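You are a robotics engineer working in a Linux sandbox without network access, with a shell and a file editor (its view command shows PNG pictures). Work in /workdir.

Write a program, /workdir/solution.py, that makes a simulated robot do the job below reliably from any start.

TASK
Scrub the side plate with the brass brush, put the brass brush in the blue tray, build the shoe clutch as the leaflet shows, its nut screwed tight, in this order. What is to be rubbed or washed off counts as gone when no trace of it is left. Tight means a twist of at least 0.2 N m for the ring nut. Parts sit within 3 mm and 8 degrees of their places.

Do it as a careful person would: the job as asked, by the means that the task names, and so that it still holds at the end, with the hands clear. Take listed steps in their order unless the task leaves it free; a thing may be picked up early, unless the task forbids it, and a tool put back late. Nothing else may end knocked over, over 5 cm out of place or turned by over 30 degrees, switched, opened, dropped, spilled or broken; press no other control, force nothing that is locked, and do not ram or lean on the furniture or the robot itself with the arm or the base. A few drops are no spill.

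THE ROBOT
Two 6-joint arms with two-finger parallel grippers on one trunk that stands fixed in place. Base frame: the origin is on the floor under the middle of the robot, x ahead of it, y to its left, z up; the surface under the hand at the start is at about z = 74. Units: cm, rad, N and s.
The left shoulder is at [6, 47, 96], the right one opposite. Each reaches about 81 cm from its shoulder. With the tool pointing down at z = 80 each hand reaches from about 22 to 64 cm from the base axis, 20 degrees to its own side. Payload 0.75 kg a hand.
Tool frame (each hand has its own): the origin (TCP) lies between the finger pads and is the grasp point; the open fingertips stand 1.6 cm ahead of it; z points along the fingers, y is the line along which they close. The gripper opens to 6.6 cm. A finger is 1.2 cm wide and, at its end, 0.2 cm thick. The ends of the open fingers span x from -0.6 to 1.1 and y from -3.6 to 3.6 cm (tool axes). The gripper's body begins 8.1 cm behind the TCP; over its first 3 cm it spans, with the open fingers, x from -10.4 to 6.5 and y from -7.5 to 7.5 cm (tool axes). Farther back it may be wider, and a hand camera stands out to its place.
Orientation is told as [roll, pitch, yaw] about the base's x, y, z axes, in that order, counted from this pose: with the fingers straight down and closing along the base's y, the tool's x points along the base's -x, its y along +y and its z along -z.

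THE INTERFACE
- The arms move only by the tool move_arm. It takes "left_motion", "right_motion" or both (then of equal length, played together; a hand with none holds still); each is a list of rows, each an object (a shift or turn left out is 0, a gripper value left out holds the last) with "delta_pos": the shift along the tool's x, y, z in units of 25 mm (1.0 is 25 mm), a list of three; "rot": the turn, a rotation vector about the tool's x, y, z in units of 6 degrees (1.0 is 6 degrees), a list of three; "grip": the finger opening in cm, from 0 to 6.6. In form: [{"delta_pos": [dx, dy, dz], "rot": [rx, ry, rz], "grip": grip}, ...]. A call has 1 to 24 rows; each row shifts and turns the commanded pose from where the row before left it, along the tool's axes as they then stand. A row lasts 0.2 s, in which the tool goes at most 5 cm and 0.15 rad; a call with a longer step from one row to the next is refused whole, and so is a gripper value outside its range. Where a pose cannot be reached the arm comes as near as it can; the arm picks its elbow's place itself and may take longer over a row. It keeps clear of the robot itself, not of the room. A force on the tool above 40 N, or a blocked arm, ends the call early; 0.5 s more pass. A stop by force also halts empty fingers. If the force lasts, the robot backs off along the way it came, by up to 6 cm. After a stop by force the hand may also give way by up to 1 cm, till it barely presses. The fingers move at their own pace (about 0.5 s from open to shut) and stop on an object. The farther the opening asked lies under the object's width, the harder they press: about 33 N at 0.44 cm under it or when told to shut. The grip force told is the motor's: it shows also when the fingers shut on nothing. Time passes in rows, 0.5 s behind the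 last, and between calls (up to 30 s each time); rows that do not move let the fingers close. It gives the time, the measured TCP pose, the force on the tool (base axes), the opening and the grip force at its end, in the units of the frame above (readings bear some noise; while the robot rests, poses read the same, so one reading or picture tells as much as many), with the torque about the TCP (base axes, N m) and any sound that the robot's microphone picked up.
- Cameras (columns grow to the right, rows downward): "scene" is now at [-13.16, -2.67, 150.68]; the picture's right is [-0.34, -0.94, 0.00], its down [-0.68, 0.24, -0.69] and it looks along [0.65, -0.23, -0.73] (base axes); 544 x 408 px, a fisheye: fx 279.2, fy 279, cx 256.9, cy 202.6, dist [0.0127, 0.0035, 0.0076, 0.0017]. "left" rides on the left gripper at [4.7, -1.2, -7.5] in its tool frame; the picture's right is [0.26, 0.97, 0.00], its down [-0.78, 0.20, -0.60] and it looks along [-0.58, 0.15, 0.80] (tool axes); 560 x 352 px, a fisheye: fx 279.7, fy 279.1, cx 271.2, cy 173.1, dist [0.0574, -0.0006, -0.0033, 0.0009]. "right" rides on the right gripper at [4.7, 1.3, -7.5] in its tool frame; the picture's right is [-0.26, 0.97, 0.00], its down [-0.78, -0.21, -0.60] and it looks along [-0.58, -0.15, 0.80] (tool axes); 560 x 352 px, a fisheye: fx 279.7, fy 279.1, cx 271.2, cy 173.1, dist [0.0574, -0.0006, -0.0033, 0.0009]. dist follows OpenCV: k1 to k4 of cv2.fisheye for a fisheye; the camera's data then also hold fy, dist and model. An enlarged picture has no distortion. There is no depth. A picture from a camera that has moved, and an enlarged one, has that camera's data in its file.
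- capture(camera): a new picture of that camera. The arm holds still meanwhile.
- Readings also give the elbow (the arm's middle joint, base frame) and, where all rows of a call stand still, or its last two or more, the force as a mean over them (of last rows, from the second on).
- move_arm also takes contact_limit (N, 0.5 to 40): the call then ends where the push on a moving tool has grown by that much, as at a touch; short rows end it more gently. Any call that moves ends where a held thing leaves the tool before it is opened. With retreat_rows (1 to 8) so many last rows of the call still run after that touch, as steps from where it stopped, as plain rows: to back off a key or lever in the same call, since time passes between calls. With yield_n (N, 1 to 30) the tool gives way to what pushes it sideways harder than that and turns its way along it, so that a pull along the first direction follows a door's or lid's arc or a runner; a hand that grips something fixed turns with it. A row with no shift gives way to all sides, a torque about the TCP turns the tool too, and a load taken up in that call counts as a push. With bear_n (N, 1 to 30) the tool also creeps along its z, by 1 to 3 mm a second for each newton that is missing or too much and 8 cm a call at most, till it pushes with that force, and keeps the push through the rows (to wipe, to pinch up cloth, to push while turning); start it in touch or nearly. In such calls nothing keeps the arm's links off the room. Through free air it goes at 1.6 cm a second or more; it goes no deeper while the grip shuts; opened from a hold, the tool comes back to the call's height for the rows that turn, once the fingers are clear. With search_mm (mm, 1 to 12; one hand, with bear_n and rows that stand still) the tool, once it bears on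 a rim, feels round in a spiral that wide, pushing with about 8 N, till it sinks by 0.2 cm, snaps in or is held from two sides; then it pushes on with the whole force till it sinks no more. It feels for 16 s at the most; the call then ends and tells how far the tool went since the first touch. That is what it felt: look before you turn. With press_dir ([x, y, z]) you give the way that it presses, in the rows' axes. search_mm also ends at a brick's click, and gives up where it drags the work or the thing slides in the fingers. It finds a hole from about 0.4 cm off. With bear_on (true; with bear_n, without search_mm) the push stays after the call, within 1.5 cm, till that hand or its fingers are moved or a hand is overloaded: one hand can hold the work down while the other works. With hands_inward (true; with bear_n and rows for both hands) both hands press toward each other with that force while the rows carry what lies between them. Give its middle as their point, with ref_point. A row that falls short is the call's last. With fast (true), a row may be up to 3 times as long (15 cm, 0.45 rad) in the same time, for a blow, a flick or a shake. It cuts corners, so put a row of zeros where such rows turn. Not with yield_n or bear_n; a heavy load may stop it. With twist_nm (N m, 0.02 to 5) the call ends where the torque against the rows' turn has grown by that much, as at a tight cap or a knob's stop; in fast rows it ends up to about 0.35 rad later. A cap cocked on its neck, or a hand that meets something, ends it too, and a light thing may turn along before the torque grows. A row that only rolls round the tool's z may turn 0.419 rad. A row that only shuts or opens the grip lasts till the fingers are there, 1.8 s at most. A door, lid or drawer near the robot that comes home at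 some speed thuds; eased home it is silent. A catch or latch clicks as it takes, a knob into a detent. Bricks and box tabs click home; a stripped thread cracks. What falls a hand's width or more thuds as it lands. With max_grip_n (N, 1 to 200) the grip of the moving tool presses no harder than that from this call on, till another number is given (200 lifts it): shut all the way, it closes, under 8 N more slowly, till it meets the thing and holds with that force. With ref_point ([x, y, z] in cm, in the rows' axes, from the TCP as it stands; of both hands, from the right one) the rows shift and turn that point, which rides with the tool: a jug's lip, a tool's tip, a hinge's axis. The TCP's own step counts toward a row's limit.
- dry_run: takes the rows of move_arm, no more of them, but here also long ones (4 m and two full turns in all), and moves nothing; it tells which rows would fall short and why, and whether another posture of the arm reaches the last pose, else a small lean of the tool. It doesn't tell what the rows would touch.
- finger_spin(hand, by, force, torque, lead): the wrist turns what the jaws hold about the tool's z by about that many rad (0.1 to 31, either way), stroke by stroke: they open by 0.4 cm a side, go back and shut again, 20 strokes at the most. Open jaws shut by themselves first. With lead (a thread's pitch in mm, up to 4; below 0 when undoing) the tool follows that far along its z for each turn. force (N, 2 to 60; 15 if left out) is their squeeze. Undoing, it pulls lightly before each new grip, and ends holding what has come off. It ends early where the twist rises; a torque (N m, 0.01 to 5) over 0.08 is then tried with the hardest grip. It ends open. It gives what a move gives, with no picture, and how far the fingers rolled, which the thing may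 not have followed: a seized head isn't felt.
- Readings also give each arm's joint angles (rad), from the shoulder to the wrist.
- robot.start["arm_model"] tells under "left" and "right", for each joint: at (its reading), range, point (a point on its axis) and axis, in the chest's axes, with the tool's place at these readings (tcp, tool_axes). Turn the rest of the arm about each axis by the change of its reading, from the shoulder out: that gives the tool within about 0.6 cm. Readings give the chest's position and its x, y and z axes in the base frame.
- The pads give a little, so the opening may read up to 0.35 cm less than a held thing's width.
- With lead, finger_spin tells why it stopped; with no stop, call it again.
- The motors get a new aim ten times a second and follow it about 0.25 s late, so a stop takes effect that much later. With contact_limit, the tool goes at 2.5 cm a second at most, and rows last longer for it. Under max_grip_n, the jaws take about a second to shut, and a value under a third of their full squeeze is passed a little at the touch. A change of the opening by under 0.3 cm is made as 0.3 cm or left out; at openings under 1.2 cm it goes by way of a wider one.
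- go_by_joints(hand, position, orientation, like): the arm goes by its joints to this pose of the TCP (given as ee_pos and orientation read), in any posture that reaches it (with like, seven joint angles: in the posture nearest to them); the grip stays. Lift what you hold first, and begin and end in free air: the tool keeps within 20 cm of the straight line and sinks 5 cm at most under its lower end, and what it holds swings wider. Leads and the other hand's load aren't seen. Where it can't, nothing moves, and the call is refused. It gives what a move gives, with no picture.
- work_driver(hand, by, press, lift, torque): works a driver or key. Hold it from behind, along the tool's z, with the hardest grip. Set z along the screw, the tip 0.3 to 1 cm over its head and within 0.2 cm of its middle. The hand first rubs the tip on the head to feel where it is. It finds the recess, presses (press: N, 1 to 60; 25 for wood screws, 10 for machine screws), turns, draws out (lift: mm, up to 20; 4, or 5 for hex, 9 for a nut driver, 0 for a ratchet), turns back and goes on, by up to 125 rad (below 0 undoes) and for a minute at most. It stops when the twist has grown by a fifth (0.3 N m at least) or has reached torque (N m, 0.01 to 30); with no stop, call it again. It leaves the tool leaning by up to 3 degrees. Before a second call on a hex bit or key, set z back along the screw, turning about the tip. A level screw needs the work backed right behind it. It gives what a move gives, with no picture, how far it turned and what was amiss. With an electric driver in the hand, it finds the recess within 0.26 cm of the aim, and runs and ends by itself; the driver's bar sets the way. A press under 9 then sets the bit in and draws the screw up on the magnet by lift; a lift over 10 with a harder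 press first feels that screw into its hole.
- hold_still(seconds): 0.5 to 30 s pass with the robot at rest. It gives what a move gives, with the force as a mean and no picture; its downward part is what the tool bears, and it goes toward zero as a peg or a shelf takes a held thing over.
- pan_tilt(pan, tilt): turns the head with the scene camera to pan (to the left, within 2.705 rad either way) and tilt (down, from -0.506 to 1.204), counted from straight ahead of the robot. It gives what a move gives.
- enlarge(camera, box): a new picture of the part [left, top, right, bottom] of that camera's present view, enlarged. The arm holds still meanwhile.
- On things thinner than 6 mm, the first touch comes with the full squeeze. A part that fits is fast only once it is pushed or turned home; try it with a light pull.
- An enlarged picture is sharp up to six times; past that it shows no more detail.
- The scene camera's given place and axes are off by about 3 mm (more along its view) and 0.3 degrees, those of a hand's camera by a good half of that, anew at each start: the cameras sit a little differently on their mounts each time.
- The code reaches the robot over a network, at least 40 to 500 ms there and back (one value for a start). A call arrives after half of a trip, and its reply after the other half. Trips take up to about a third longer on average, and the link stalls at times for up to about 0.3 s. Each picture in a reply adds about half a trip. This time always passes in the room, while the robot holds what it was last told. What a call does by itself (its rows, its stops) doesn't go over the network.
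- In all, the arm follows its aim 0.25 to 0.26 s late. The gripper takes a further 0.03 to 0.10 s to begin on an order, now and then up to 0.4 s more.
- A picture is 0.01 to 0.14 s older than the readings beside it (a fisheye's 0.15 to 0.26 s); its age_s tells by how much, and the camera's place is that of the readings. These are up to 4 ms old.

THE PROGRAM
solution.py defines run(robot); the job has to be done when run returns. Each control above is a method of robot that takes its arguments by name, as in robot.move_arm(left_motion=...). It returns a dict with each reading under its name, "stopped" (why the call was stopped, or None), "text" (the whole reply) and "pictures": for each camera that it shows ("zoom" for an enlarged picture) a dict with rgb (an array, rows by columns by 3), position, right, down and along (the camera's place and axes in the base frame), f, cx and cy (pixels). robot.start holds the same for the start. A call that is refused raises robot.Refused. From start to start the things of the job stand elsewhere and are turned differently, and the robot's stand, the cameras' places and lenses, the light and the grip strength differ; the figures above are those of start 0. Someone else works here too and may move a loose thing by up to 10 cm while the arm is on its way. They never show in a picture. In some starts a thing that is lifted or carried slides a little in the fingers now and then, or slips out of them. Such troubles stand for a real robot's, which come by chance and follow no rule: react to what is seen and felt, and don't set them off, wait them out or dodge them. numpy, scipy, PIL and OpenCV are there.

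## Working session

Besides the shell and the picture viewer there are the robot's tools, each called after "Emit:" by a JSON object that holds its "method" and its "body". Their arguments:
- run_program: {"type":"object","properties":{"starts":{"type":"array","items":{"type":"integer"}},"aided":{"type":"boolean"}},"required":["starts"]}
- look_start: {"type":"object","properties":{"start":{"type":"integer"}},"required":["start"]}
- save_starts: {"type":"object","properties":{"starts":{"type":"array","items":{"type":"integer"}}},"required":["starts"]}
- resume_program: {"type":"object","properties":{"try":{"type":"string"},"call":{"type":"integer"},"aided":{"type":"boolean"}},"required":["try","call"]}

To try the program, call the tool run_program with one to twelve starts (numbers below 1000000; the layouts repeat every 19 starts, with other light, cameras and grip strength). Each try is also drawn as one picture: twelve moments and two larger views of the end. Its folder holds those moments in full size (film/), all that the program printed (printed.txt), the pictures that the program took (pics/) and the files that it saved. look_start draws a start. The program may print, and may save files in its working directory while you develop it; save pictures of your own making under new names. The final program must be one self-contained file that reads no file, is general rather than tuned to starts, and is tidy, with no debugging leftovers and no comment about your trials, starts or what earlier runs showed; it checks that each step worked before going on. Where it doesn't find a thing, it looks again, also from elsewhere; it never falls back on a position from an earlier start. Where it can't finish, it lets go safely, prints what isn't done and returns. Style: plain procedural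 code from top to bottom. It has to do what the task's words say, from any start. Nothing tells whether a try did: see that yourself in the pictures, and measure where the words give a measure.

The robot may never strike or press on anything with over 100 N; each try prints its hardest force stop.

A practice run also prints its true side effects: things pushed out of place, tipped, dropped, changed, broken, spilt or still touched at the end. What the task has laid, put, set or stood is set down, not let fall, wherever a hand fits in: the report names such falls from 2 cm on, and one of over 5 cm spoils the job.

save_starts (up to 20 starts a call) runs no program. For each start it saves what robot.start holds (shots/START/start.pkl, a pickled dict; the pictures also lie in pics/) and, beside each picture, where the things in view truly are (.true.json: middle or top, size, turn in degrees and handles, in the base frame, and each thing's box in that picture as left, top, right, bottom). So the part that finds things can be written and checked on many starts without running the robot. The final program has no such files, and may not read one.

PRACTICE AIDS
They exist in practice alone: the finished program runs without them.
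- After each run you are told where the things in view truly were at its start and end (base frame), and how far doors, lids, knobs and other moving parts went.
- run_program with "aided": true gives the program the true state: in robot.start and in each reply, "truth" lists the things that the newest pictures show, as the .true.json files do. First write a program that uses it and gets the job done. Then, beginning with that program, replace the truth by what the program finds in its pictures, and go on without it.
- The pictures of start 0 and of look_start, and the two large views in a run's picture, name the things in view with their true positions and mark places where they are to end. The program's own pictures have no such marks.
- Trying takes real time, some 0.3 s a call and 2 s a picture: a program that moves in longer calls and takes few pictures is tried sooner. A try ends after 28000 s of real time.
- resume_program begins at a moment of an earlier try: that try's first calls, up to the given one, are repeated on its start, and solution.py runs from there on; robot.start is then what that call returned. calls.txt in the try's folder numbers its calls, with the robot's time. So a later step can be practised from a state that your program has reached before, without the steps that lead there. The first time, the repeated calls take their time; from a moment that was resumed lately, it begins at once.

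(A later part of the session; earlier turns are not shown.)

```bash
cd /workdir && cat src/e_survey.py
```

```text
# ---------------------------------------------------------------- surveying the bench
# A view is a camera that stands still: a function that enlarges a place, and the pictures taken so far.

SHOES = ("shoe 1", "shoe 2", "shoe 3")
LOOSE = {"brush": BRUSH, **dict.fromkeys(SHOES, SHOE), "plate": PLATE, "drum": DRUM, "nut": NUT}
UPRIGHT, OVERTURNED = np.eye(3), rot_x(np.pi)
WAYS_TO_LIE = {
    "shoe": [UPRIGHT, OVERTURNED, rot_x(np.pi / 2) @ rot_z(rad(52)), rot_x(-np.pi / 2) @ rot_z(rad(52))],
    "nut": [UPRIGHT, rot_x(np.pi / 2)],
    "drum": [UPRIGHT, OVERTURNED],
    "plate": [UPRIGHT],
    "brush": [UPRIGHT, rot_x(np.pi / 2), rot_x(-np.pi / 2), OVERTURNED],
}
PLATE_SEAT, DRUM_SEAT, THREAD_TOP = DISC_TOP + SHOE_HEIGHT, 3.4, 9.2
NUT_SEAT = DRUM_SEAT + DRUM_HEIGHT
head = {}
last_seen = {}


def pose_of(name):
    return world[name][1]


def middle_of(name):
    return apply(pose_of(name), world[name][0]["middle"])


def missing(names):
    return [name for name in names if name not in world and name not in built]


def things_near(point, radius, but=()):
    return [(thing, pose) for name, (thing, pose) in world.items()
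            if name not in but and norm(apply(pose, thing["middle"]) - point) < radius + thing["radius"]]


def gap_to(things, points):
    gaps = [clearance(thing, apply(inverse(pose), points)) for thing, pose in things]
    return np.min(gaps, 0) if gaps else np.full(points.shape[:-1], np.inf)


def posed_at(thing, point, axes):
    return frame(point - axes @ thing["middle"], axes)


def on_holder(z, degrees=0.0):
    return pose_of("holder") @ frame(z * UP, rot_z(rad(degrees)))


def seats_for(name):
    """Where a part may go now; nowhere before its turn."""
    if name in SHOES:
        taken = [yaw_of(seat) for _, seat in built.values()]
        return [on_holder(DISC_TOP, a) for a in (0, 120, 240) if all(abs(wrap(rad(a) - b)) > 1 for b in taken)]
    turn_and_height = {"plate": (3, PLATE_SEAT), "drum": (4, DRUM_SEAT), "nut": (5, THREAD_TOP)}.get(name)
    return [on_holder(turn_and_height[1])] if turn_and_height and turn_and_height[0] == len(built) else []


def assembly_shape():
    """The holder with the parts that are built onto it, as one shape."""
    edges, rings, rods = [HOLDER["edges"]], HOLDER["rings"][:2], list(HOLDER["rods"])
    for part, seat in built.values():
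        angle, z = np.degrees(yaw_of(seat)), seat[2, 3]
        edges.append(np.c_[apply(seat, part["edges"][:, :3]), part["edges"][:, 3:] @ seat[:3, :3].T])
        (rods if part["rods"] else rings).extend(tuple(np.add(ring, (0, 0, 0, 0, angle, angle, z, z))) for ring in part["rings"])
    return shape("holder", edges, HOLDER["middle"], HOLDER["radius"], rings, HOLDER["boxes"], rods)


def count_as_built(name, seat):
    world.pop(name, None)
    built[name] = (LOOSE[name], inverse(pose_of("holder")) @ seat)
    world["holder"] = (assembly_shape(), pose_of("holder"))


def count_as_loose(name):
    part, seat = built.pop(name)
    world.update({"holder": (assembly_shape(), pose_of("holder")), name: (part, pose_of("holder") @ seat)})


def brought_to_rest(thing, pose, direction, supports):
    """Slide a pose along a direction to where it touches the supports, if possible on all sides of its middle."""
    slides, skin = np.arange(-5, 5, 0.05), apply(pose, thing["skin"])
    gaps, gaps_below = (gap_to(supports, skin + slides[:, None, None] * direction - down * UP) for down in (0, 0.1))
    spread = (skin - apply(pose, thing["middle"])) @ np.array([polar(1, a) for a in range(0, 360, 30)]).T
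    borne = (gaps < 0.35) & (gaps_below < gaps - 0.05)
    topples = np.where(borne[..., None], spread, -9).max(1).min(1) < -0.5
    return shifted(pose, slides[np.argmin(np.abs(gaps.min(1)) + 0.45 * topples + 0.03 * np.abs(slides))] * direction)


def colour_masks(picture):
    red, blue = tints(picture)
    wood = (np.abs(red - 0.18) < 0.12) & (np.abs(blue + 0.28) < 0.11)
    bright = picture["rgb"][..., 0] > 100
    if wood.sum() > 1000:
        red, blue = red - np.median(red[wood]) + 0.18, blue - np.median(blue[wood]) - 0.28
        bright = picture["rgb"][..., 0] > 0.8 * np.median(picture["rgb"][wood, 0])
    grey = (red > -0.07) & (red < 0.12) & (np.abs(blue - 0.07) < 0.115)
    return dict(wood=wood, green=(red < -0.08) & (blue < 0), red=(red > 0.5) & (blue > -0.25), grey=grey,
                blue=(red < -0.35) & (blue > 0.45), orange=(red > 0.45) & (blue < -0.25) & bright,
                plate=grey | ((red > -0.07) & (red < 0.25) & (np.abs(blue + 0.02) < 0.15)))


def bench_mask(picture, back=19.5):
    """The pixels that show the board and the table around it, so far back, without the basket."""
    pixels = np.dstack(np.meshgrid(*map(np.arange, picture["rgb"].shape[1::-1])))
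    x, y, _ = np.moveaxis(apply(inverse(pose_of("board")), on_plane(picture, pixels, BOARD_Z + 1)), -1, 0)
    return (x > -25) & (x < back) & (y > -48) & (y < 44) & ((y < 27.5) | (x < 0)) & ~picture.get("mask", np.False_)


def patches(picture, mask, z, least):
    """The patches of a mask that cover at least so many cm2 at height z, largest first: (area, points, core)."""
    mask = cv2.morphologyEx(mask.astype(np.uint8), cv2.MORPH_OPEN, np.ones((3, 3)))
    (count, labels), depth, found = cv2.connectedComponents(mask), cv2.distanceTransform(mask, cv2.DIST_L2, 5), []
    for label in range(1, count):
        pixels = np.argwhere(labels == label)[:, ::-1]
        corners = on_plane(picture, pixels.mean(0) + [[0, 0], [1, 0], [0, 1]], z)
        area = len(pixels) * norm(np.cross(corners[1] - corners[0], corners[2] - corners[0]))
        if area >= least:
            points = on_plane(picture, pixels, z)
            found.append((area, points, points[depth[labels == label].argmax()]))
    return sorted(found, key=lambda patch: -patch[0])


def main_patch(picture, mask, z, least):
    """The points of the largest patch and of those near it, or None."""
    found = [points for _, points, _ in patches(picture, mask, z, least)]
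    return np.vstack([points for points in found if norm(points.mean(0) - found[0].mean(0)) < 14]) if found else None


def outline_of(points):
    """The middle of the least rectangle around points, and the direction of its long side."""
    (x, y), (length, width), degrees = cv2.minAreaRect(points[:, :2].astype(np.float32))
    return np.array([x, y, points[0, 2]]), rad(degrees + 90 * (width > length))


def is_plausible(picture, thing, pose):
    """Whether a fit lies on the bench, is no shoe that is known, and holds more in its outline than bare bench."""
    masks, middle = colour_masks(picture), apply(pose, thing["middle"])
    bare, outline = masks["wood"] | masks["green"], painted(picture, [apply(pose, thing["skin"])], 2)
    return bare[outline].mean() < 0.7 and gap_to(things_near(middle, 0) if thing is SHOE else [world["surroundings"]], middle) > 0.2


def head_view(robot):
    return (lambda point, radius: zoom(robot, "scene", head["lens"], point, radius)), []


def close_up(view, point, radius):
    """An enlarged picture of a place; an earlier one of this view serves if it shows it."""
    enlarge, pictures = view
    for picture in pictures:
        pixel, margin = project(picture, point), radius * picture["f"] / norm(point - picture["position"])
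        if (pixel > margin).all() and (pixel < np.array(picture["rgb"].shape[1::-1]) - margin).all():
            return picture
    pictures.append(enlarge(point, radius))
    return pictures[-1]


def fit_standing(picture, thing, point, yaws, z, others=()):
    guesses = [frame([point[0], point[1], z], rot_z(yaw)) for yaw in yaws]
    pose, quality = fit(picture, thing, guesses, 2.5, others, (1, 1, 1, 0.01, 0.01, 0.15))
    middle = on_plane(picture, project(picture, apply(pose, thing["middle"])), z + thing["middle"][2])
    return posed_at(thing, middle, rot_z(yaw_of(pose))), quality


def lying_poses(thing, point):
    """Groups of poses in which a loose thing may lie at a point, the likeliest first."""
    tips = [turn(polar(rad(24 if thing is not PLATE else 11), azimuth)) for azimuth in range(0, 360, 60)]
    ways = WAYS_TO_LIE[thing["name"]]
    for some_ways, some_tips in itertools.product((ways[:1], ways[1:]), ([UPRIGHT], tips)):
        yield [posed_at(thing, point, tip @ rot_z(rad(yaw)) @ way) for way in some_ways for tip in some_tips
               for yaw in range(0, 120 if thing is PLATE else 360, 360 if thing["period"] == 0 and abs(way[2, 2]) > 0.5 else 15)]


def brush_poses(picture, points):
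    """Poses that put the ends of the brush on the ends of its patch."""
    centre, yaw = outline_of(points)
    reach = (points - centre) @ polar(1, np.degrees(yaw))
    ends = project(picture, [points[reach < reach.min() + 0.6].mean(0), points[reach > reach.max() - 0.6].mean(0)])
    lines = []
    for rise, (tail, tip) in itertools.product(np.arange(-3.2, 3.3, 0.8), (ends, ends[::-1])):
        tail, tip = on_plane(picture, tail, centre[2] - rise), on_plane(picture, tip, centre[2] + rise)
        axes = rot_z(np.arctan2(*(tip - tail)[1::-1])) @ rot_y(-np.arcsin(unit(tip - tail)[2]))
        lines.append((abs(norm(tip - tail) - 16.6) + 0.1 * abs(rise), frame((tail + tip) / 2, axes)))
    return [[pose @ frame(axes=rot_x(rad(roll))) @ frame(-1.7 * UP) for roll in np.arange(0, 360, 22.5)
             for _, pose in sorted(lines, key=lambda found: found[0])[:10]]]


def fit_lying(picture, thing, groups, reach, keep):
    """Fit a loose thing from groups of guesses till one fits well, and let it rest on what is under it."""
    best, near = (None, 0.0), []
    for guesses in groups:
        if guesses and best[1] < 0.72:
            near = things_near(apply(guesses[0], thing["middle"]), thing["radius"] + 3, but=["surroundings", "board"])
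            best = max(best, fit(picture, thing, guesses, reach, near, (1.0, 0.3), keep), key=lambda found: found[1])
    if best[0] is None:
        return best
    sight = unit(apply(best[0], thing["middle"]) - picture["position"])
    supports = [(dict(support, rings=[ring for ring in support["rings"] if ring[3] > 1]), pose) for support, pose in near]
    pose = brought_to_rest(thing, best[0], sight, supports + [world["board"]])
    return refine(picture, thing, pose, near, (4, 3, 2, 2), (0.15, 0.3))


def find_fixtures(view, overview):
    """Find the board, the holder and the tray."""
    masks = colour_masks(overview)
    if "board" not in world:
        grid = np.dstack(np.meshgrid(np.arange(10, 90, 0.5), np.arange(-50, 60, 0.5), [BOARD_Z], indexing="ij"))
        wood = sample(masks["wood"] - np.float32(2) * masks["green"], project(overview, grid))
        cover = cv2.boxFilter(wood, -1, (104, 64), borderType=cv2.BORDER_CONSTANT)
        pose, quality = fit_standing(overview, BOARD, grid[cover > cover.max() - 0.003].mean(0), [0], BOARD_Z)
        if quality < 0.4:
            raise Failed("the board is not clear to see")
        world.update(board=(BOARD, pose), surroundings=(SURROUNDINGS, pose))
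    for name, thing, colour in (("holder", assembly_shape(), "red"), ("tray", TRAY, "blue")):
        points = main_patch(overview, masks[colour] & bench_mask(overview), BOARD_Z + 1.3, 12)
        if points is None:
            raise Failed(f"the {name} is not in sight")
        point, yaw = outline_of(points)
        yaws = [yaw] if thing is TRAY else yaw + np.pi / 2 * np.arange(4)
        if name in world:
            yaws = [min(yaws, key=lambda a: abs(wrap(a - yaw_of(pose_of(name)))))]
        picture = close_up(view, point + 2 * UP, 11)
        pose, quality = fit_standing(picture, thing, point, yaws, BOARD_Z)
        if name in world:
            again = fit_standing(picture, thing, pose_of(name)[:3, 3], [yaw_of(pose_of(name))], BOARD_Z)
            pose, quality = max(again, (pose, quality), key=lambda found: found[1])
        if name == "holder" and name in world and quality < 0.45:
            cover = [(DRUM, frame([point[0], point[1], BOARD_Z + z])) for z in (3, 5.5, 8)]
            pose, quality = max(fit_standing(picture, thing, point, yaws, BOARD_Z, cover), (pose, quality), key=lambda found: found[1])
        if quality < 0.3:
            raise Failed(f"the {name} is not clear to see")
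        world[name] = (thing, pose)


def spun(thing, pose):
    """A pose, with the turns that a fit would not find by itself: the plate's yaw and the brush's roll."""
    if thing is BRUSH:
        level = rot_z(yaw_of(pose)) @ rot_y(-np.arcsin(pose[2, 0]))
        return [posed_at(thing, apply(pose, thing["middle"]), level @ way) for way in WAYS_TO_LIE["brush"]]
    return [pose @ frame(axes=rot_z(rad(yaw))) for yaw in (range(-60, 60, 15) if thing is PLATE else [0])]


def fit_above(picture, thing, seat, rises):
    """Fit a part that is straight above a seat by one of the rises. Gives that rise and its turn, or None."""
    guesses = [raised_by(pose, rise) for rise in rises[::6] for pose in spun(thing, seat)]
    pose, quality = fit(picture, thing, guesses, 0.3, [world["holder"]], (0.3, 0.05), 5)
    track = project(picture, apply(seat, thing["middle"]) + rises[:, None] * UP)
    off = norm(track - project(picture, apply(pose, thing["middle"])), axis=1) * norm(seat[:3, 3] - picture["position"]) / picture["f"]
    return (rises[off.argmin()], pose[:3, :3]) if quality > 0.5 and off.min() < (0.6 if thing is DRUM else 0.25) else None


def find_on_holder(view, name):
    """Look for a part in its seat, where it counts as built, or stuck on its way there."""
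    thing, picture = LOOSE[name], close_up(view, middle_of("holder") + 2 * UP, 10)
    lowest, highest, play = (-1.2, 1.3, 0.45) if thing is NUT else (0, 6.8 if thing is DRUM else 5.2, 0.25)
    for seat in seats_for(name):
        found = fit_above(picture, thing, seat, np.arange(lowest, highest, 0.05))
        if found:
            rise, axes = found
            change = turn_vector(seat[:3, :3].T @ axes) * [1, 1, thing["period"] != 0]
            if abs(rise) < play and norm(change) < rad(8):
                return count_as_built(name, seat)
            world[name] = (thing, posed_at(thing, apply(seat, thing["middle"]) + rise * UP, axes))
            return


def find_again(view, name):
    """Look for a thing where it was last known to be."""
    thing, pose = LOOSE[name], last_seen[name]
    if norm((pose - pose_of("holder"))[:2, 3]) < 6:
        find_on_holder(view, name)
    if missing([name]):
        pose, quality = fit_lying(close_up(view, apply(pose, thing["middle"]), thing["radius"] + 2), thing, [spun(thing, pose)], 1.0, 4)
        if quality > 0.62:
            world[name] = (thing, pose)


def find_at(view, names, seeds):
    """Look for things of one shape at these points."""
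    thing, fits = LOOSE[names[0]], []
    for seed in seeds:
        if sum(quality > 0.72 for _, quality in fits) < len(names):
            picture = close_up(view, seed, thing["radius"] + 2)
            pose, quality = fit_lying(picture, thing, lying_poses(thing, seed), 2.0, 5)
            if quality > 0.55 and is_plausible(picture, thing, pose):
                same = [k for k, (found, _) in enumerate(fits) if norm(apply(pose - found, thing["middle"])) < 1.5]
                fits.append(max([(pose, quality)] + [fits.pop(k) for k in same[::-1]], key=lambda found: found[1]))
    for name, (pose, _) in zip(names, sorted(fits, key=lambda found: -found[1])):
        world[name] = (thing, pose)


def find_by_patches(view, overview, mask, names, area):
    """Look for things of one shape, each covering about that area, in the patches of a mask."""
    known = things_near(O, np.inf, but=["board", "surroundings", "tray"])
    mask = mask & ~painted(overview, [apply(pose, thing["skin"]) for thing, pose in known], 2)
    found, seeds = patches(overview, mask, BOARD_Z + LOOSE[names[0]]["middle"][2] - 0.2, 0.3 * area), []
    for size, points, core in sorted(found, key=lambda patch: abs(np.log(patch[0] / area)))[:6]:
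        count, criteria = int(np.clip(round(size / area), 1, 5)), (cv2.TERM_CRITERIA_MAX_ITER, 10, 0)
        centres = cv2.kmeans(points.astype(np.float32), count, None, criteria, 2, cv2.KMEANS_PP_CENTERS)[2].astype(float)
        seeds += list(centres) + [core] * bool(norm(centres - core, axis=1).min() > 1.5)
    find_at(view, names, seeds)


def find_loose(view, overview):
    """Look for all the things that are missing."""
    for name in missing(last_seen):
        find_again(view, name)
    if missing(["plate"]):
        stand = apply(pose_of("board"), PLATE_STAND)
        pose, quality = fit_standing(close_up(view, stand, 7), PLATE, stand, rad(np.arange(0, 120, 15)), stand[2])
        if quality > 0.45 and norm(pose[:3, 3] - stand) < 0.8:
            world["plate"] = (PLATE, pose)
    masks = colour_masks(overview)
    points = main_patch(overview, masks["orange"] & bench_mask(overview), BOARD_Z + 1.6, 2)
    if missing(["brush"]) and points is not None:
        pose, quality = fit_lying(close_up(view, outline_of(points)[0], 11), BRUSH, brush_poses(overview, points), 0.6, 24)
        if quality > 0.4:
            world["brush"] = (BRUSH, pose)
    kinds = ((["drum"], "grey", 105), (["plate"], "plate", 60), (SHOES, "grey", 16), (["nut"], "grey", 7))
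    for back, (names, colour, area) in itertools.product((16, 20), kinds):
        if missing(names):
            find_by_patches(view, overview, masks[colour] & bench_mask(overview, back), missing(names), area)


def survey(robot):
    """See from the head where everything is that is not held or built in. The arms must be parked."""
    for name in LOOSE:
        if name in world and not hand_with(name):
            last_seen[name] = world.pop(name)[1]
    view = head_view(robot)
    overview = view[0](np.array([44.0, 0.0, BOARD_Z]), 42)
    find_fixtures(view, overview)
    find_loose(view, overview)
```

```bash
cd /workdir && cat src/c_vision.py log_tail.py t_state.py
```

```text
# ---------------------------------------------------------------- fitting shapes to pictures

def camera_pose(picture):
    axes = np.c_[picture["right"], picture["down"], picture["along"]]
    return frame(picture["position"], Rotation.from_matrix(axes).as_matrix())


def seen_from(picture, pose):
    """The same picture with its camera put at another pose."""
    return dict(picture, position=pose[:3, 3], right=pose[:3, 0], down=pose[:3, 1], along=pose[:3, 2])


def project(picture, points):
    d = np.asarray(points, float) - picture["position"]
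    x, y, z = d @ picture["right"], d @ picture["down"], d @ picture["along"]
    if picture.get("model") == "fisheye":
        r = np.maximum(np.hypot(x, y), 1e-9)
        t = np.arctan2(r, z)
        scale = t * np.polyval(np.r_[picture["dist"][::-1], 1], t * t) / r
    else:
        scale = 1 / np.maximum(z, 0.5)
    return np.stack([picture["cx"] + picture["f"] * x * scale,
                     picture["cy"] + picture.get("fy", picture["f"]) * y * scale], -1)


def on_plane(picture, pixels, z):
    """The points at height z that pixels of an enlarged picture show."""
    across = (np.asarray(pixels) - [picture["cx"], picture["cy"]]) / picture["f"]
    rays = across @ np.array([picture["right"], picture["down"]]) + picture["along"]
    return picture["position"] + rays * (z - picture["position"][2]) / rays[..., 2:]


def sample(image, pixels):
    pixels = pixels.astype(np.float32)
    return cv2.remap(image, pixels[..., 0], pixels[..., 1], cv2.INTER_LINEAR, borderMode=cv2.BORDER_REPLICATE)


def smooth(picture, sigma=1.0):
    key = ("smooth", sigma)
    if key not in picture:
        picture[key] = cv2.GaussianBlur(16 * np.sqrt(picture["rgb"].astype(np.float32) + 4), (0, 0), sigma)
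    return picture[key]


def tints(picture):
    """How much redder and how much bluer than green each pixel is."""
    if "tints" not in picture:
        logs = np.log(cv2.GaussianBlur(picture["rgb"].astype(np.float32), (0, 0), 0.7) + 6)
        picture["tints"] = logs[..., 0] - logs[..., 1], logs[..., 2] - logs[..., 1]
    return picture["tints"]


def painted(picture, clouds, margin=0):
    """The pixels within the outline of any of these clouds of points, or within a margin of it."""
    mask = np.zeros(picture["rgb"].shape[:2], np.uint8)
    for points in clouds:
        cv2.fillConvexPoly(mask, cv2.convexHull(np.round(project(picture, points)).astype(np.int32)), 1)
    return cv2.dilate(mask, np.ones((2 * margin + 1,) * 2)) > 0


def colour_match(picture, thing, pose):
    """How well the outline of the brush or the tray agrees with what has its colour there (0 to 1)."""
    red, blue = tints(picture)
    hulls = apply(pose, thing["hulls"])
    near = painted(picture, hulls, 20) & ~picture.get("mask", np.False_)
    sheen = (picture["rgb"][..., 0] > 200) & (red > 0.1) & (blue < -0.3 * red) & (blue > -0.9 * red)
    coloured = sheen | (red > 0.42) & (blue < -0.2)
    if thing is TRAY:
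        near, coloured = near & (red < 0.3), (red < -0.15) & (blue > 0.25)
    inside, coloured = painted(picture, hulls)[near], coloured[near]
    return (inside & coloured).sum() / max((inside | coloured).sum(), 1)


def edge_maps(picture, blur):
    """For eight directions, how clearly an edge runs near each pixel (0 to 1)."""
    key = ("edges", blur)
    if key not in picture:
        image = smooth(picture, 1.2)
        gx, gy = cv2.Sobel(image, -1, 1, 0) / 8, cv2.Sobel(image, -1, 0, 1) / 8
        xx, xy, yy = (gx * gx).sum(2), (gx * gy).sum(2), (gy * gy).sum(2)
        maps = []
        for a in np.arange(8, dtype=np.float32) * np.float32(np.pi / 8):
            c, s = np.cos(a), np.sin(a)
            across = np.maximum(c * c * xx + 2 * c * s * xy + s * s * yy, 0)
            g = np.maximum(np.sqrt(across) - 1.5 * np.sqrt(np.maximum(xx + yy - across, 0)) - 0.4, 0)
            maps.append(cv2.GaussianBlur(g / (g + 2.5), (0, 0), blur))
        picture[key] = np.array(maps)
    return picture[key]


RAY_STEPS = np.r_[0.06, 0.11, 0.18, np.arange(0.28, 2, 0.15), np.arange(2.1, 11, 0.3)]


def in_sight(picture, points, things):
    """Which points the camera sees, past the things (shape, pose) and the picture's own mask."""
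    pixels = project(picture, points)
    height, width = picture["rgb"].shape[:2]
    seen = (pixels > 3).all(1) & (pixels < [width - 4, height - 4]).all(1)
    if "mask" in picture:
        seen[seen] = ~picture["mask"][pixels[seen, 1].astype(int), pixels[seen, 0].astype(int)]
    for thing, pose in things:
        own, eye = apply(inverse(pose), points[seen]), apply(inverse(pose), picture["position"])
        rays = (eye - own) / norm(eye - own, axis=1)[:, None]
        path = (own[:, None] + RAY_STEPS[:, None] * rays[:, None]).astype(np.float32)
        seen[seen] = clearance(thing, path).min(1) > -0.015
    return seen


def visible_edges(picture, thing, pose, others=()):
    eye = apply(inverse(pose), picture["position"])
    edges = [thing["edges"]]
    for x, y, _, radius, _, _, bottom, top in thing["rods"]:
        facing = np.degrees(np.arctan2(eye[1] - y, eye[0] - x))
        spread = np.degrees(np.arccos(min(1, radius / np.hypot(eye[0] - x, eye[1] - y))))
        for foot in (polar(radius, facing + side * spread) + [x, y, 0] for side in (-1, 1)):
            edges.append(line(foot + bottom * UP, foot + top * UP))
    edges = np.vstack(edges)
    return edges[in_sight(picture, apply(pose, edges[:, :3]), [(thing, pose), *others])]


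def edge_pixels(picture, edges, pose):
    """Where edge points fall in the picture, and the directions across them."""
    pixels = project(picture, apply(pose, edges[:, :3]))
    along = project(picture, apply(pose, edges[:, :3] + 0.01 * edges[:, 3:])) - pixels
    return pixels, along[:, ::-1] * [-1, 1] / np.maximum(norm(along, axis=1), 1e-9)[:, None]


def best_shift(picture, thing, pose, edges, reach, stride):
    """Slide a pose across the view by up to reach pixels to where its edges match best."""
    maps = edge_maps(picture, max(1.0, 0.8 * stride))
    pixels, across = edge_pixels(picture, edges, pose)
    bins = np.round(np.arctan2(across[:, 1], across[:, 0]) * 8 / np.pi).astype(int) % 8
    steps = np.arange(-(reach // stride), reach // stride + 1).astype(int) * stride
    u = np.clip(np.round(pixels[:, :1]).astype(int) + steps, 0, maps.shape[2] - 1)
    v = np.clip(np.round(pixels[:, 1:]).astype(int) + steps, 0, maps.shape[1] - 1)
    votes = maps[bins[:, None, None], v[:, :, None], u[:, None, :]].mean(0)
    row, column = np.unravel_index(votes.argmax(), votes.shape)
    depth = (apply(pose, thing["middle"]) - picture["position"]) @ picture["along"]
    shift = (steps[column] * picture["right"] + steps[row] * picture["down"]) * depth / picture["f"]
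    return shifted(pose, shift), votes.max()


def nearest_edges(picture, pixels, across, reach):
    """For each point, how far across its edge the picture's edge lies, and how clear that is."""
    offsets = np.arange(-reach - 1, reach + 1.01, 0.5)
    path = pixels[:, None] + offsets[:, None] * across[:, None]
    along = across[:, None, ::-1] * [-1, 1]
    profile = sum(sample(smooth(picture), path + k * along) for k in (-2, 0, 2)) / 3
    slope = norm(profile[:, 2:] - profile[:, :-2], axis=2)
    before, here, after, offsets = slope[:, :-2], slope[:, 1:-1], slope[:, 2:], offsets[2:-2]
    merit = here / (here + 5) * ((here >= after) & (here > before)) * np.exp(-(offsets / reach) ** 2)
    at = (np.arange(len(pixels)), merit.argmax(1))
    bend = np.minimum(before[at] - 2 * here[at] + after[at], -1e-6)
    offset = offsets[at[1]] + 0.25 * np.clip((before[at] - after[at]) / bend, -1, 1)
    return offset, here[at] ** 2 / (here[at] ** 2 + 9) * (merit[at] > 0)


def refine(picture, thing, pose, others=(), reaches=(8, 6, 4, 3, 2, 2), slack=(1.0, 0.1), edges=None):
    """Pull a pose onto the picture's edges; slack is how far (cm, rad) it is expected to be off.

    Gives the pose and the share of the visible edge points that lie on an edge of the picture.
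    From close by, the brush and the tray keep their roll, which a piece of them hardly shows."""
    prior, stiffness = pose, np.diag(np.repeat(1 / np.array(slack, float), 6 // len(slack)) ** 2)
    if "hulls" in thing and norm(pose[:3, 3] - picture["position"]) < 28:
        stiffness[3:, 3:] += 1e6 * np.outer(pose[:3, 0], pose[:3, 0])
    for step, reach in enumerate(reaches):
        if edges is None or step == len(reaches) // 2:
            edges = visible_edges(picture, thing, pose, others)
        if len(edges) < 20:
            return prior, 0.0
        pixels, across = edge_pixels(picture, edges, pose)
        offset, clear = nearest_edges(picture, pixels, across, reach)
        points, middle = apply(pose, edges[:, :3]), apply(pose, thing["middle"])
        pull = np.stack([((project(picture, points + 0.001 * axis) - pixels) * across).sum(1) / 0.001
                         for axis in np.eye(3)], 1)
        jacobian = np.c_[pull, np.cross(points - middle, pull)]
        drift = np.r_[middle - apply(prior, thing["middle"]), turn_vector(pose @ inverse(prior))]
        change = np.zeros(6)
        for width in reach * np.array([0.7, 0.4, 0.3, 0.25, 0.25]):
            weight = 0.3 * clear / (1 + ((offset - jacobian @ change) / width) ** 2) ** 2
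            change = np.linalg.solve(jacobian.T @ (weight[:, None] * jacobian) + stiffness,
                                     jacobian.T @ (weight * offset) - stiffness @ drift)
        pose = shifted(turned_about(pose, middle, change[3:]), change[:3])
    return pose, float(np.mean(clear * np.exp(-((offset - jacobian @ change) / 1.2) ** 2)))


def fit(picture, thing, guesses, reach, others=(), slack=(1.0, 0.1), keep=3):
    """The best fit of a shape near any of the guessed poses, up to reach cm across the view, and its quality."""
    def judged(pose, quality):
        return pose, 0.4 * quality + 0.6 * colour_match(picture, thing, pose) ** 2 if "hulls" in thing else quality

    scale = picture["f"] / norm(apply(guesses[0], thing["middle"]) - picture["position"])
    stride = int(np.clip(reach * scale / 12, 2, 5))
    rough = []
    for guess in guesses:
        edges = visible_edges(picture, dict(thing, edges=thing["edges"][::2]), guess, others)
        if len(edges) >= 20:
            rough.append(judged(*best_shift(picture, thing, guess, edges, reach * scale, stride)))
    rough.sort(key=lambda found: -found[1])
    fine = [judged(*refine(picture, thing, pose, others, (3 * stride, 2 * stride, 6, 4, 3, 2, 2), slack))
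            for pose, _ in rough[:keep]]
    return max(fine, key=lambda found: found[1], default=(guesses[0], 0.0))


# ---- development only
import pickle, time as _time, os as _os
_LOG = open("log.txt", "w"); _N = [0, 0.0]; _T = []
np.set_printoptions(precision=2, suppress=True, linewidth=200)
def say(*a):
    print(f"[{_N[0]} {_N[1]:.0f}]", *a, file=_LOG, flush=True)
class Spy:
    def __init__(s, r): s.r = r; s.start = r.start; s.Refused = r.Refused; s.last = r.start
    def __getattr__(s, n):
        def call(**k):
            rep = getattr(s.r, n)(**k); _N[0] += 1; _N[1] = rep.get("t", _N[1])
            if "left_ee_pos" in rep: s.last = rep
            if n in ("enlarge", "capture"): _T[:] = rep.get("truth") or []
            odd = [l for l in rep["text"].split("\n") if not l.startswith(("left_", "right_", "t:", "chest", "head pan", "truth", "stops so far", "stopped in row")) and "joints allow" not in l and n not in ("enlarge", "capture")]
            if rep.get("stopped") or odd: say("  !", n, rep.get("stopped"), " | ".join(odd)[:400])
            return rep
        return call
def _state(): return dict(arms={h: {k: v for k, v in a.items() if k != "lens"} for h, a in arms.items()}, world={n: (t["name"], p) for n, (t, p) in world.items()}, built={n: (t["name"], p) for n, (t, p) in built.items()})
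_zoom = zoom
def zoom(robot, camera, lens, point, radius):
    p = _zoom(robot, camera, lens, point, radius); p["n"] = _N[0]
    q = {k: v for k, v in p.items() if k != "rgb"}; q["jpg"] = cv2.imencode(".jpg", p["rgb"], [1, 97])[1]
    with open("looks.pkl", "ab") as f: pickle.dump(dict(n=_N[0], camera=camera, pic=q, state=_state(), truth=list(_T)), f)
    return p
_fit = fit
def fit(picture, thing, guesses, reach, *a, **k):
    pose, q = _fit(picture, thing, guesses, reach, *a, **k)
    g = min(guesses, key=lambda g: norm(g - pose))
    if "mask" in picture: say("    fit", thing["name"], f"q{q:.2f}", "d", apply(pose, thing["middle"]) - apply(g, thing["middle"]), "r", np.degrees(turn_vector(pose @ inverse(g))).round(1), len(guesses))
    with open("looks.pkl", "ab") as f: pickle.dump(dict(fit=picture.get("n"), name=thing["name"], pose=inverse(camera_pose(picture)) @ pose, q=q), f)
    return pose, q
_follow = follow
def follow(robot, hand, path, opening=None, **o):
    a = arms[hand]; w0 = a["way"].copy(); s = tool_pose(hand); ok = _follow(robot, hand, path, opening, **o); T = tool_pose(hand)
    dq = (joints_for(hand, a["read"]) - joints_for(hand, as_read(hand, path[-1]))) * 1000
    say("  move", hand[0], len(path), "to", path[-1][:3, 3], "by", path[-1][:3, 3] - s[:3, 3], "err", T[:3, 3] - path[-1][:3, 3], "dq", " ".join(f"{d:.0f}{'*' if x != y else ''}" for d, x, y in zip(dq, w0, a["way"])), "F", np.round(robot.last[hand + "_contact_force"]), f"w{a['width']:.2f} e{joints_for(hand, a['read'])[2]:.2f} s{strain(hand, T):.0f} tz{robot.last[hand + '_torque'][2]:.2f} g{robot.last[hand + '_grip_force']:.1f}", "" if ok else "STOP")
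    return ok
def _traced(name, show=None):
    f = globals()[name]
    def g(*a, **k):
        say(name, *[x for x in a if isinstance(x, (str, float, int))]); t = _time.process_time()
        try: r = f(*a, **k)
        except Failed as e: say(name, "FAILED", e); raise
        if show: say("   ->", name, show(a, r), f"cpu{_time.process_time() - t:.1f}")
        return r
    globals()[name] = g
def _pit(T): return f"p{np.degrees(np.arccos(-T[2, 2])):.0f}{'f' if T[2, 0] > .1 else ''}"
_traced("plan_move", lambda a, r: "none" if not r[1] else f"{r[1]} merit {r[0]:.2f} {_pit(pose_of(a[0]) @ r[2]['pose'])}>{_pit(r[3] @ r[2]['pose'])} to {r[3][:3, 3]} yaw {np.degrees(yaw_of(r[3])):.0f} goal {r[4]}")
_traced("survey", lambda a, r: {n: (middle_of(n).round(1).tolist(), round(np.degrees(lean_of(pose_of(n))))) for n in world if n not in ("surroundings",)})
_traced("take", lambda a, r: f"w {arms[a[1]]['width']} of {a[3]['width']} in hand d {apply(arms[a[1]]['in_hand'] @ a[3]['pose'], TIP) - TIP} r {np.degrees(turn_vector(arms[a[1]]['in_hand'] @ a[3]['pose'])).round(1)}")
_traced("best_stroke", lambda a, r: f"{r[0]} {_pit(r[1])} {np.degrees(r[2])}")
_traced("fit_above", lambda a, r: r and round(r[0], 2))
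_traced("turn_nut_down", lambda a, r: r)
_traced("drag_nearer")
_traced("plan_hand_over", lambda a, r: f"merit {r[0]:.2f} " + (f"{r[1][0]} at {r[1][2][:3, 3]} goal {r[2] is not None}" if r[1] else ""))
_traced("rusty_sectors", lambda a, r: r.astype(int))
_traced("scrub_sector", lambda a, r: r)
for _n in ("put_down", "let_go", "check_seat", "slip_over", "sink", "approach_holder", "hand_over", "set_aside", "free_hand", "look_from_hand", "find_on_holder", "fit_shoe", "fit_plate", "fit_drum", "fit_nut"): _traced(_n)
_correct = correct_hand
def correct_hand(hand, T):
    _correct(hand, T); a = arms[hand]; say("    hand", hand[0], "off", a["offset"], "twist", np.degrees(turn_vector(a["twist"])).round(1), "band", (a["band"] * 1000).round())
_misfit = misfit
def misfit(name, goal):
    r = _misfit(name, goal); holes = HOLES[world[name][0]["name"]]
    say("    misfit", f"z{goal[2, 3] - BOARD_Z:.2f}", *(apply(pose_of(name), holes) - apply(goal, holes)), "r", np.degrees(turn_vector(pose_of(name) @ inverse(goal))).round(1))
    return r
def truth(*names): return [(t["name"][:12], t.get("centre"), t.get("yaw"), t.get("tilt")) for t in _T if any(n in t["name"] for n in names) and "centre" in t and "board" not in t["name"]]
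_look_at = look_at
def look_at(robot, hand, fixture, reach=0.4):
    r = _look_at(robot, hand, fixture, reach)
    if "drum" in built and "nut" in world and fixture == "holder": say("    NUT", f"z{pose_of('nut')[2, 3] - BOARD_Z:.2f}", truth("nut", "drive"))
    return r
def _step(f):
    def g(robot):
        say("=====", f.__name__)
        try: f(robot); say("OK", f.__name__)
        except Exception as e: say("FAILED STEP", f.__name__, repr(e)); raise
    return g
STEPS = tuple((t, _step(f), d) for t, f, d in STEPS)
_run = run
def after(robot): pass
def before(robot): pass
def run(robot):
    robot = Spy(robot); before(robot); _run(robot); say("END", steps_left()); after(robot)
from dev import *
import dev
def restore(run,n):
    L=looks(run); n=max(k for k in L if k<=n); st=L[n]['state']
    world.clear(); built.clear(); arms.clear(); arms.update(st['arms'])
    built.update({k:(SH[t],p) for k,(t,p) in st['built'].items()})
    world.update({k:(SH[t],p) for k,(t,p) in st['world'].items()}); world['holder']=(assembly_shape(),pose_of('holder'))
    for a in arms.values(): a['tried']=[]
    return L
def explain(name,goals,grasps,rise,top=3):
    F=goal_options(name,goals,grasps,rise,HANDS); G=grasps.get('pose_at_goal',grasps['pose'])
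    for h in HANDS:
        e,g=F[h]; print(h,'offset',arms[h]['offset'],'twist',np.degrees(turn_vector(arms[h]['twist'])).round(1))
        here=grasp_ease(h,name,pose_of(name),grasps)
        for k in np.argsort(grasps['cost']-e)[:top]:
            T=goals[g[k]]@G[k]; f,b=hand_gaps(T[None],grasps['width'][k]+.15,things_near(O,np.inf,but=[name]))
            print(f"  k{k} goal{g[k]} ease {e[k]:.2f} here {here[k]:.2f} cost {grasps['cost'][k]:.2f} reach {reach_ease(h,name,T,rise):.2f} p{np.degrees(np.arccos(-T[2,2])):.0f} fing {f[0]:.2f} body {b[0]:.1f}",*[joints_for(h,as_read(h,x))[[1,2,4]] for x in (T,raised_by(T,rise),backed_off(T,4.5))])
```

```bash
cd /workdir && for s in 39 40 43 49 52 53 56; do echo "=== $s"; grep -E "FAILED STEP|STOP|END" runs/014_start$s/log.txt | cut -c1-170 | head -24; done
```

```text
=== 39
[205 373] FAILED STEP fit_next_part Failed('the shoe 3 is not where it was seen')
[512 939] END []
=== 40
[571 914] END []
=== 43
[76 110]   move l 24 to [33.14 16.58 79.14] by [-0.3   0.25 -0.4 ] err [ 0.24 -0.6   0.47] dq -1 13* -44* -13* 47 69 F [ 1. -0. -2.] w1.25 e1.58 s-10 tz-0.10 g33.4 STOP
[589 836] END []
=== 49
[264 434] FAILED STEP fit_next_part Failed('the holder is not where it was seen')
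[290 481] FAILED STEP fit_next_part Failed('the holder is not where it was seen')
[340 565] FAILED STEP fit_next_part Failed('the plate lies so in the hand that its place is out of reach')
[361 600]   move r 6 to [39.33 10.34 80.6 ] by [0.  0.  2.5] err [ 0.08 -0.1  -0.73] dq -2 14* -5 2 -3 1 F [ 3.  6. -0.] w0.00 e0.65 s10 tz-0.10 g23.1 STOP
[361 600] FAILED STEP fit_next_part Failed('the plate has slipped out of the right hand')
[381 631] FAILED STEP fit_next_part Failed('the holder is not where it was seen')
[438 720]   move r 8 to [ 54.62 -28.21  83.72] by [0. 0. 4.] err [-0.3  -0.33 -0.64] dq -1 7 14* -7* -3* 16* F [-4. -3.  1.] w0.00 e1.50 s-4 tz0.04 g21.2 STOP
[438 720] FAILED STEP fit_next_part Failed('the drum has slipped out of the right hand')
[672 1147] END []
=== 52
[187 327] FAILED STEP fit_next_part Failed('the shoe 1 is not where it was seen')
[217 367]   move r 4 to [49.99 -1.08 81.11] by [ 0.01 -0.01 -1.26] err [-0.04  0.05  1.31] dq -1 -20 -7* 2 27 9* F [-7. -5.  2.] w2.52 e0.86 s7 tz-0.82 g32.0 STOP
[221 372]   move r 4 to [50.01 -1.1  81.12] by [ 0.05 -0.05 -1.28] err [0.08 0.17 1.35] dq 1* -21 -5* -6 13 10 F [-6. -6.  1.] w2.52 e0.86 s7 tz-1.11 g32.0 STOP
[225 376]   move r 4 to [50.01 -1.11 81.13] by [ 0.06 -0.02 -1.27] err [-0.03  0.08  1.36] dq 4 -25 1* -20 13 23 F [-1.  1.  2.] w2.52 e0.85 s7 tz-1.12 g31.4 STOP
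[226 376] FAILED STEP fit_next_part Failed('the shoe 1 does not go on its second pin')
[397 626]   move l 24 to [27.21 12.98 79.94] by [ -0.64 -30.66 -18.51] err [2.13 2.39 1.18] dq 75* -39* 16* -29* 31* -104 F [-4.  8.  4.] w4.30 e1.78 s-14 tz0.16 g0.1 STO
[397 626] FAILED STEP fit_next_part Failed('the left arm did not get through: out of reach')
[440 692] FAILED STEP fit_next_part Failed('the nut lies 0.0 cm beside and -1.1 cm above its seat')
[464 750]   move r 22 to [30.73 -8.69 79.95] by [-7.82  3.87 -0.13] err [ 0.26 -0.13  6.05] dq -3* -138* 24 5 61* -61 F [-1.  0.  4.] w4.36 e1.38 s-6 tz-0.27 g0.0 STOP
[464 750] FAILED STEP fit_next_part Failed('the right arm did not get through: out of reach')
[668 1126] END []
=== 53
[53 80] FAILED STEP scrub_plate Failed('the plate is not where it was seen')
[105 162] FAILED STEP scrub_plate Failed('the plate is not where it was seen')
[178 290]   move l 24 to [42.16 34.06 79.23] by [-0.23  0.02 -0.4 ] err [-0.02 -0.21  0.28] dq -3 19* -46 -16 75 68* F [ 5. -2.  3.] w1.25 e1.65 s-13 tz-0.07 g32.9 STOP
[446 733] FAILED STEP stow_brush Failed('the brush is not where it was seen')
[589 926] FAILED STEP fit_next_part Failed('the drum is not where it was seen')
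[598 942] FAILED STEP fit_next_part Failed('the drum is not where it was seen')
[607 959] FAILED STEP fit_next_part Failed('the drum is not where it was seen')
[616 975] FAILED STEP fit_next_part Failed('the drum is not where it was seen')
[625 991] FAILED STEP fit_next_part Failed('the drum is not where it was seen')
[653 1051] FAILED STEP fit_next_part Failed('the drum is not where it was seen')
[662 1066] FAILED STEP fit_next_part Failed('the drum is not where it was seen')
[946 1550] END []
=== 56
[167 267]   move r 8 to [43.75 -2.88 80.13] by [-7.29  6.02  0.6 ] err [ 2.25 -1.56  3.2 ] dq -43 -52* -20 -40* 41* 63* F [-4. -3. -0.] w0.00 e1.03 s3 tz-0.13 g15.4 STOP
[167 267] FAILED STEP fit_next_part Failed('the shoe 1 has slipped out of the right hand')
[219 323]   move r 6 to [ 49.86 -23.79  79.6 ] by [0.  0.  2.5] err [-0.03  0.02  0.13] dq 1 -4* 3* -3* -1* 5* F [-1. -2. -1.] w0.00 e1.59 s-6 tz0.19 g16.5 STOP
[219 323] FAILED STEP fit_next_part Failed('the shoe 3 has slipped out of the right hand')
[643 923] END []
```

```bash
cd /workdir && ls runs/014_start40; grep -nE "turn_nut|best_stroke" runs/014_start40/log.txt | head; grep -E "NUT" runs/014_start40/log.txt | tail -22 | cut -c1-200
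```

```text
calls.txt
film
film.png
log.txt
looks.pkl
pics
printed.txt
solution.py
687:[385 564] turn_nut_down
688:[385 564] best_stroke
689:[385 564]    -> best_stroke left p40 [ -87. -119. -151. -183.] cpu1.6
1001:[567 910]    -> turn_nut_down 0.19000000000000003 cpu14.1
[472 739]     NUT z8.60 [('ring nut', [53.3, 3.0, 84.4], 67.0, 0), ('drive plate ', [53.3, 3.0, 80.1], -90.0, 0)]
[477 749]     NUT z8.54 [('ring nut', [53.3, 3.0, 84.3], -31.0, 0), ('drive plate ', [53.3, 3.0, 80.1], -90.0, 0)]
[482 760]     NUT z8.49 [('ring nut', [53.3, 3.0, 84.3], -130.0, 0), ('drive plate ', [53.3, 3.0, 80.1], -90.0, 0)]
[487 771]     NUT z8.44 [('ring nut', [53.3, 3.0, 84.2], 132.0, 0), ('drive plate ', [53.3, 3.0, 80.1], -90.0, 0)]
[492 781]     NUT z8.40 [('ring nut', [53.3, 3.0, 84.2], 33.0, 0), ('drive plate ', [53.3, 3.0, 80.1], -90.0, 0)]
[497 792]     NUT z8.35 [('ring nut', [53.3, 3.0, 84.1], -66.0, 0), ('drive plate ', [53.3, 3.0, 80.1], -90.0, 0)]
[502 803]     NUT z8.30 [('ring nut', [53.3, 3.0, 84.1], -164.0, 0), ('drive plate ', [53.3, 3.0, 80.1], -90.0, 0)]
[507 814]     NUT z8.24 [('ring nut', [53.3, 3.0, 84.0], 99.0, 0), ('drive plate ', [53.3, 3.0, 80.1], -90.0, 0)]
[512 825]     NUT z8.20 [('ring nut', [53.3, 3.0, 84.0], 2.0, 0), ('drive plate ', [53.3, 3.0, 80.1], -90.0, 0)]
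[517 836]     NUT z8.20 [('ring nut', [53.3, 3.0, 84.0], -2.0, 0), ('drive plate ', [53.3, 3.0, 80.1], -90.0, 0)]
[522 846]     NUT z8.20 [('ring nut', [53.3, 3.0, 84.0], -3.0, 0), ('drive plate ', [53.3, 3.0, 80.1], -90.0, 0)]
[527 856]     NUT z8.20 [('ring nut', [53.3, 3.0, 84.0], -4.0, 0), ('drive plate ', [53.3, 3.0, 80.1], -90.0, 0)]
[529 858]     NUT z8.20 [('ring nut', [53.3, 3.0, 84.0], -4.0, 0), ('drive plate ', [53.3, 3.0, 80.1], -90.0, 0)]
[531 860]     NUT z8.20 [('ring nut', [53.3, 3.0, 84.0], -4.0, 0), ('drive plate ', [53.3, 3.0, 80.1], -90.0, 0)]
[536 869]     NUT z8.20 [('ring nut', [53.3, 3.0, 84.0], -4.0, 0), ('drive plate ', [53.3, 3.0, 80.1], -90.0, 0)]
[538 870]     NUT z8.20 [('ring nut', [53.3, 3.0, 84.0], -4.0, 0), ('drive plate ', [53.3, 3.0, 80.1], -90.0, 0)]
[540 872]     NUT z8.20 [('ring nut', [53.3, 3.0, 84.0], -4.0, 0), ('drive plate ', [53.3, 3.0, 80.1], -90.0, 0)]
[542 873]     NUT z8.20 [('ring nut', [53.3, 3.0, 84.0], -4.0, 0), ('drive plate ', [53.3, 3.0, 80.1], -90.0, 0)]
[547 880]     NUT z8.20 [('ring nut', [53.3, 3.0, 84.0], -4.0, 0), ('drive plate ', [53.3, 3.0, 80.1], -90.0, 0)]
[552 888]     NUT z8.20 [('ring nut', [53.3, 3.0, 84.0], -4.0, 0), ('drive plate ', [53.3, 3.0, 80.1], -90.0, 0)]
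[557 895]     NUT z8.20 [('ring nut', [53.3, 3.0, 84.0], -4.0, 0), ('drive plate ', [53.3, 3.0, 80.1], -90.0, 0)]
[562 902]     NUT z8.20 [('ring nut', [53.3, 3.0, 84.0], -5.0, 0), ('drive plate ', [53.3, 3.0, 80.1], -90.0, 0)]
```

```bash
cd /workdir && sed -n 860,1003p runs/014_start40/log.txt | grep -E "move l [0-9]{1,2} " | grep -E "w2\." | cut -c1-190; cat runs/014_start40/printed.txt | tail -30 | cut -c1-400
```

```text
[484 765]   move l 14 to [53.95  2.85 85.55] by [ 0.34  0.6  -0.43] err [-0.06 -0.12  0.1 ] dq -2* -4 6 -3* -6 6* F [-16.  10.   2.] w2.67 e0.65 s9 tz0.09 g24.9 
[489 776]   move l 14 to [53.95  2.85 85.5 ] by [ 0.29  0.58 -0.39] err [-0.04 -0.16  0.02] dq -3* -2 3 1* -7 2* F [-18.  10.   1.] w2.69 e0.66 s9 tz0.14 g25.1 
[494 786]   move l 14 to [53.95  2.85 85.45] by [ 0.39  0.62 -0.37] err [-0.09 -0.13  0.03] dq -3* -5 10 -4* -10 11* F [-16.   9.   1.] w2.70 e0.66 s9 tz0.14 g24.9 
[499 798]   move l 14 to [53.95  2.85 85.41] by [ 0.29  0.63 -0.44] err [-0.13 -0.23  0.11] dq -5* -4 5 1* -8 -1* F [-17.   9.   2.] w2.68 e0.65 s9 tz0.17 g25.0 
[504 808]   move l 14 to [53.95  2.85 85.35] by [ 0.34  0.6  -0.25] err [-0.12 -0.12 -0.04] dq -5* -10 20 2* -20 0* F [-13.   6.   0.] w2.68 e0.67 s9 tz0.19 g25.0 
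[509 819]   move l 14 to [53.95  2.85 85.3 ] by [ 0.4   0.59 -0.5 ] err [-0.07 -0.15  0.13] dq -2* 3 -10 0* 8 -13* F [-18.  11.   3.] w2.70 e0.64 s9 tz0.23 g25.4 
[514 830]   move l 14 to [53.95  2.85 85.25] by [ 0.34  0.59 -0.49] err [-0.09 -0.19  0.15] dq -5* -5 5 4* -8 -22* F [-16.   8.   2.] w2.70 e0.66 s9 tz0.26 g24.5 
[519 841]   move l 14 to [53.95  2.85 85.25] by [ 0.35  0.65 -0.42] err [-0.13 -0.36  0.16] dq -7* 1 -7 3* -1 -20* F [-7.  2.  1.] w2.69 e0.64 s9 tz0.11 g25.6 
[524 851]   move l 14 to [53.95  2.85 85.25] by [ 0.35  0.64 -0.35] err [-0.13 -0.08  0.09] dq -4* -13 22 2* -19 -18* F [-17.   9.   1.] w2.70 e0.67 s9 tz0.25 g24.7 
[533 865]   move l 14 to [53.95  2.85 85.25] by [ 0.39  0.61 -0.48] err [-0.08 -0.07  0.14] dq -4 -10* 15 4 -13* -37 F [-16.  10.   3.] w2.70 e0.67 s9 tz0.32 g24.8 
[544 877]   move l 5 to [53.95  2.85 85.29] by [ 0.31  0.27 -0.58] err [-0.05 -0.35  0.47] dq -5* -11* 11 -7 -16 -24 F [-16.   9.   4.] w2.70 e0.67 s9 tz0.31 g24.9 
[549 884]   move l 5 to [53.95  2.85 85.29] by [ 0.4   0.12 -0.16] err [-0.07 -0.34  0.08] dq -5* 1* -3* -4* -6* -10* F [-18.  10.   3.] w2.70 e0.66 s9 tz0.33 g24.8 
[554 892]   move l 5 to [53.95  2.85 85.29] by [ 0.43  0.05 -0.12] err [-0.05 -0.27  0.07] dq -7* -2* -1* 9* -8* -33* F [-16.   8.   3.] w2.70 e0.66 s9 tz0.42 g25.2 
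[559 898]   move l 5 to [53.95  2.85 85.3 ] by [ 0.33  0.17 -0.1 ] err [-0.05 -0.36  0.04] dq -4* 2* -1* -10* -9* -13* F [-18.  10.   1.] w2.70 e0.66 s9 tz0.37 g25.7 
[564 906]   move l 5 to [53.95  2.85 85.3 ] by [ 0.38  0.2  -0.1 ] err [-0.04 -0.07  0.05] dq -3* -4* 4* 6* -6* -31* F [-17.   9.   2.] w2.70 e0.66 s9 tz0.34 g24.9 
Not sure: the nut is down on the drum, but the twist was not felt to grow enough.
The job is done.
```

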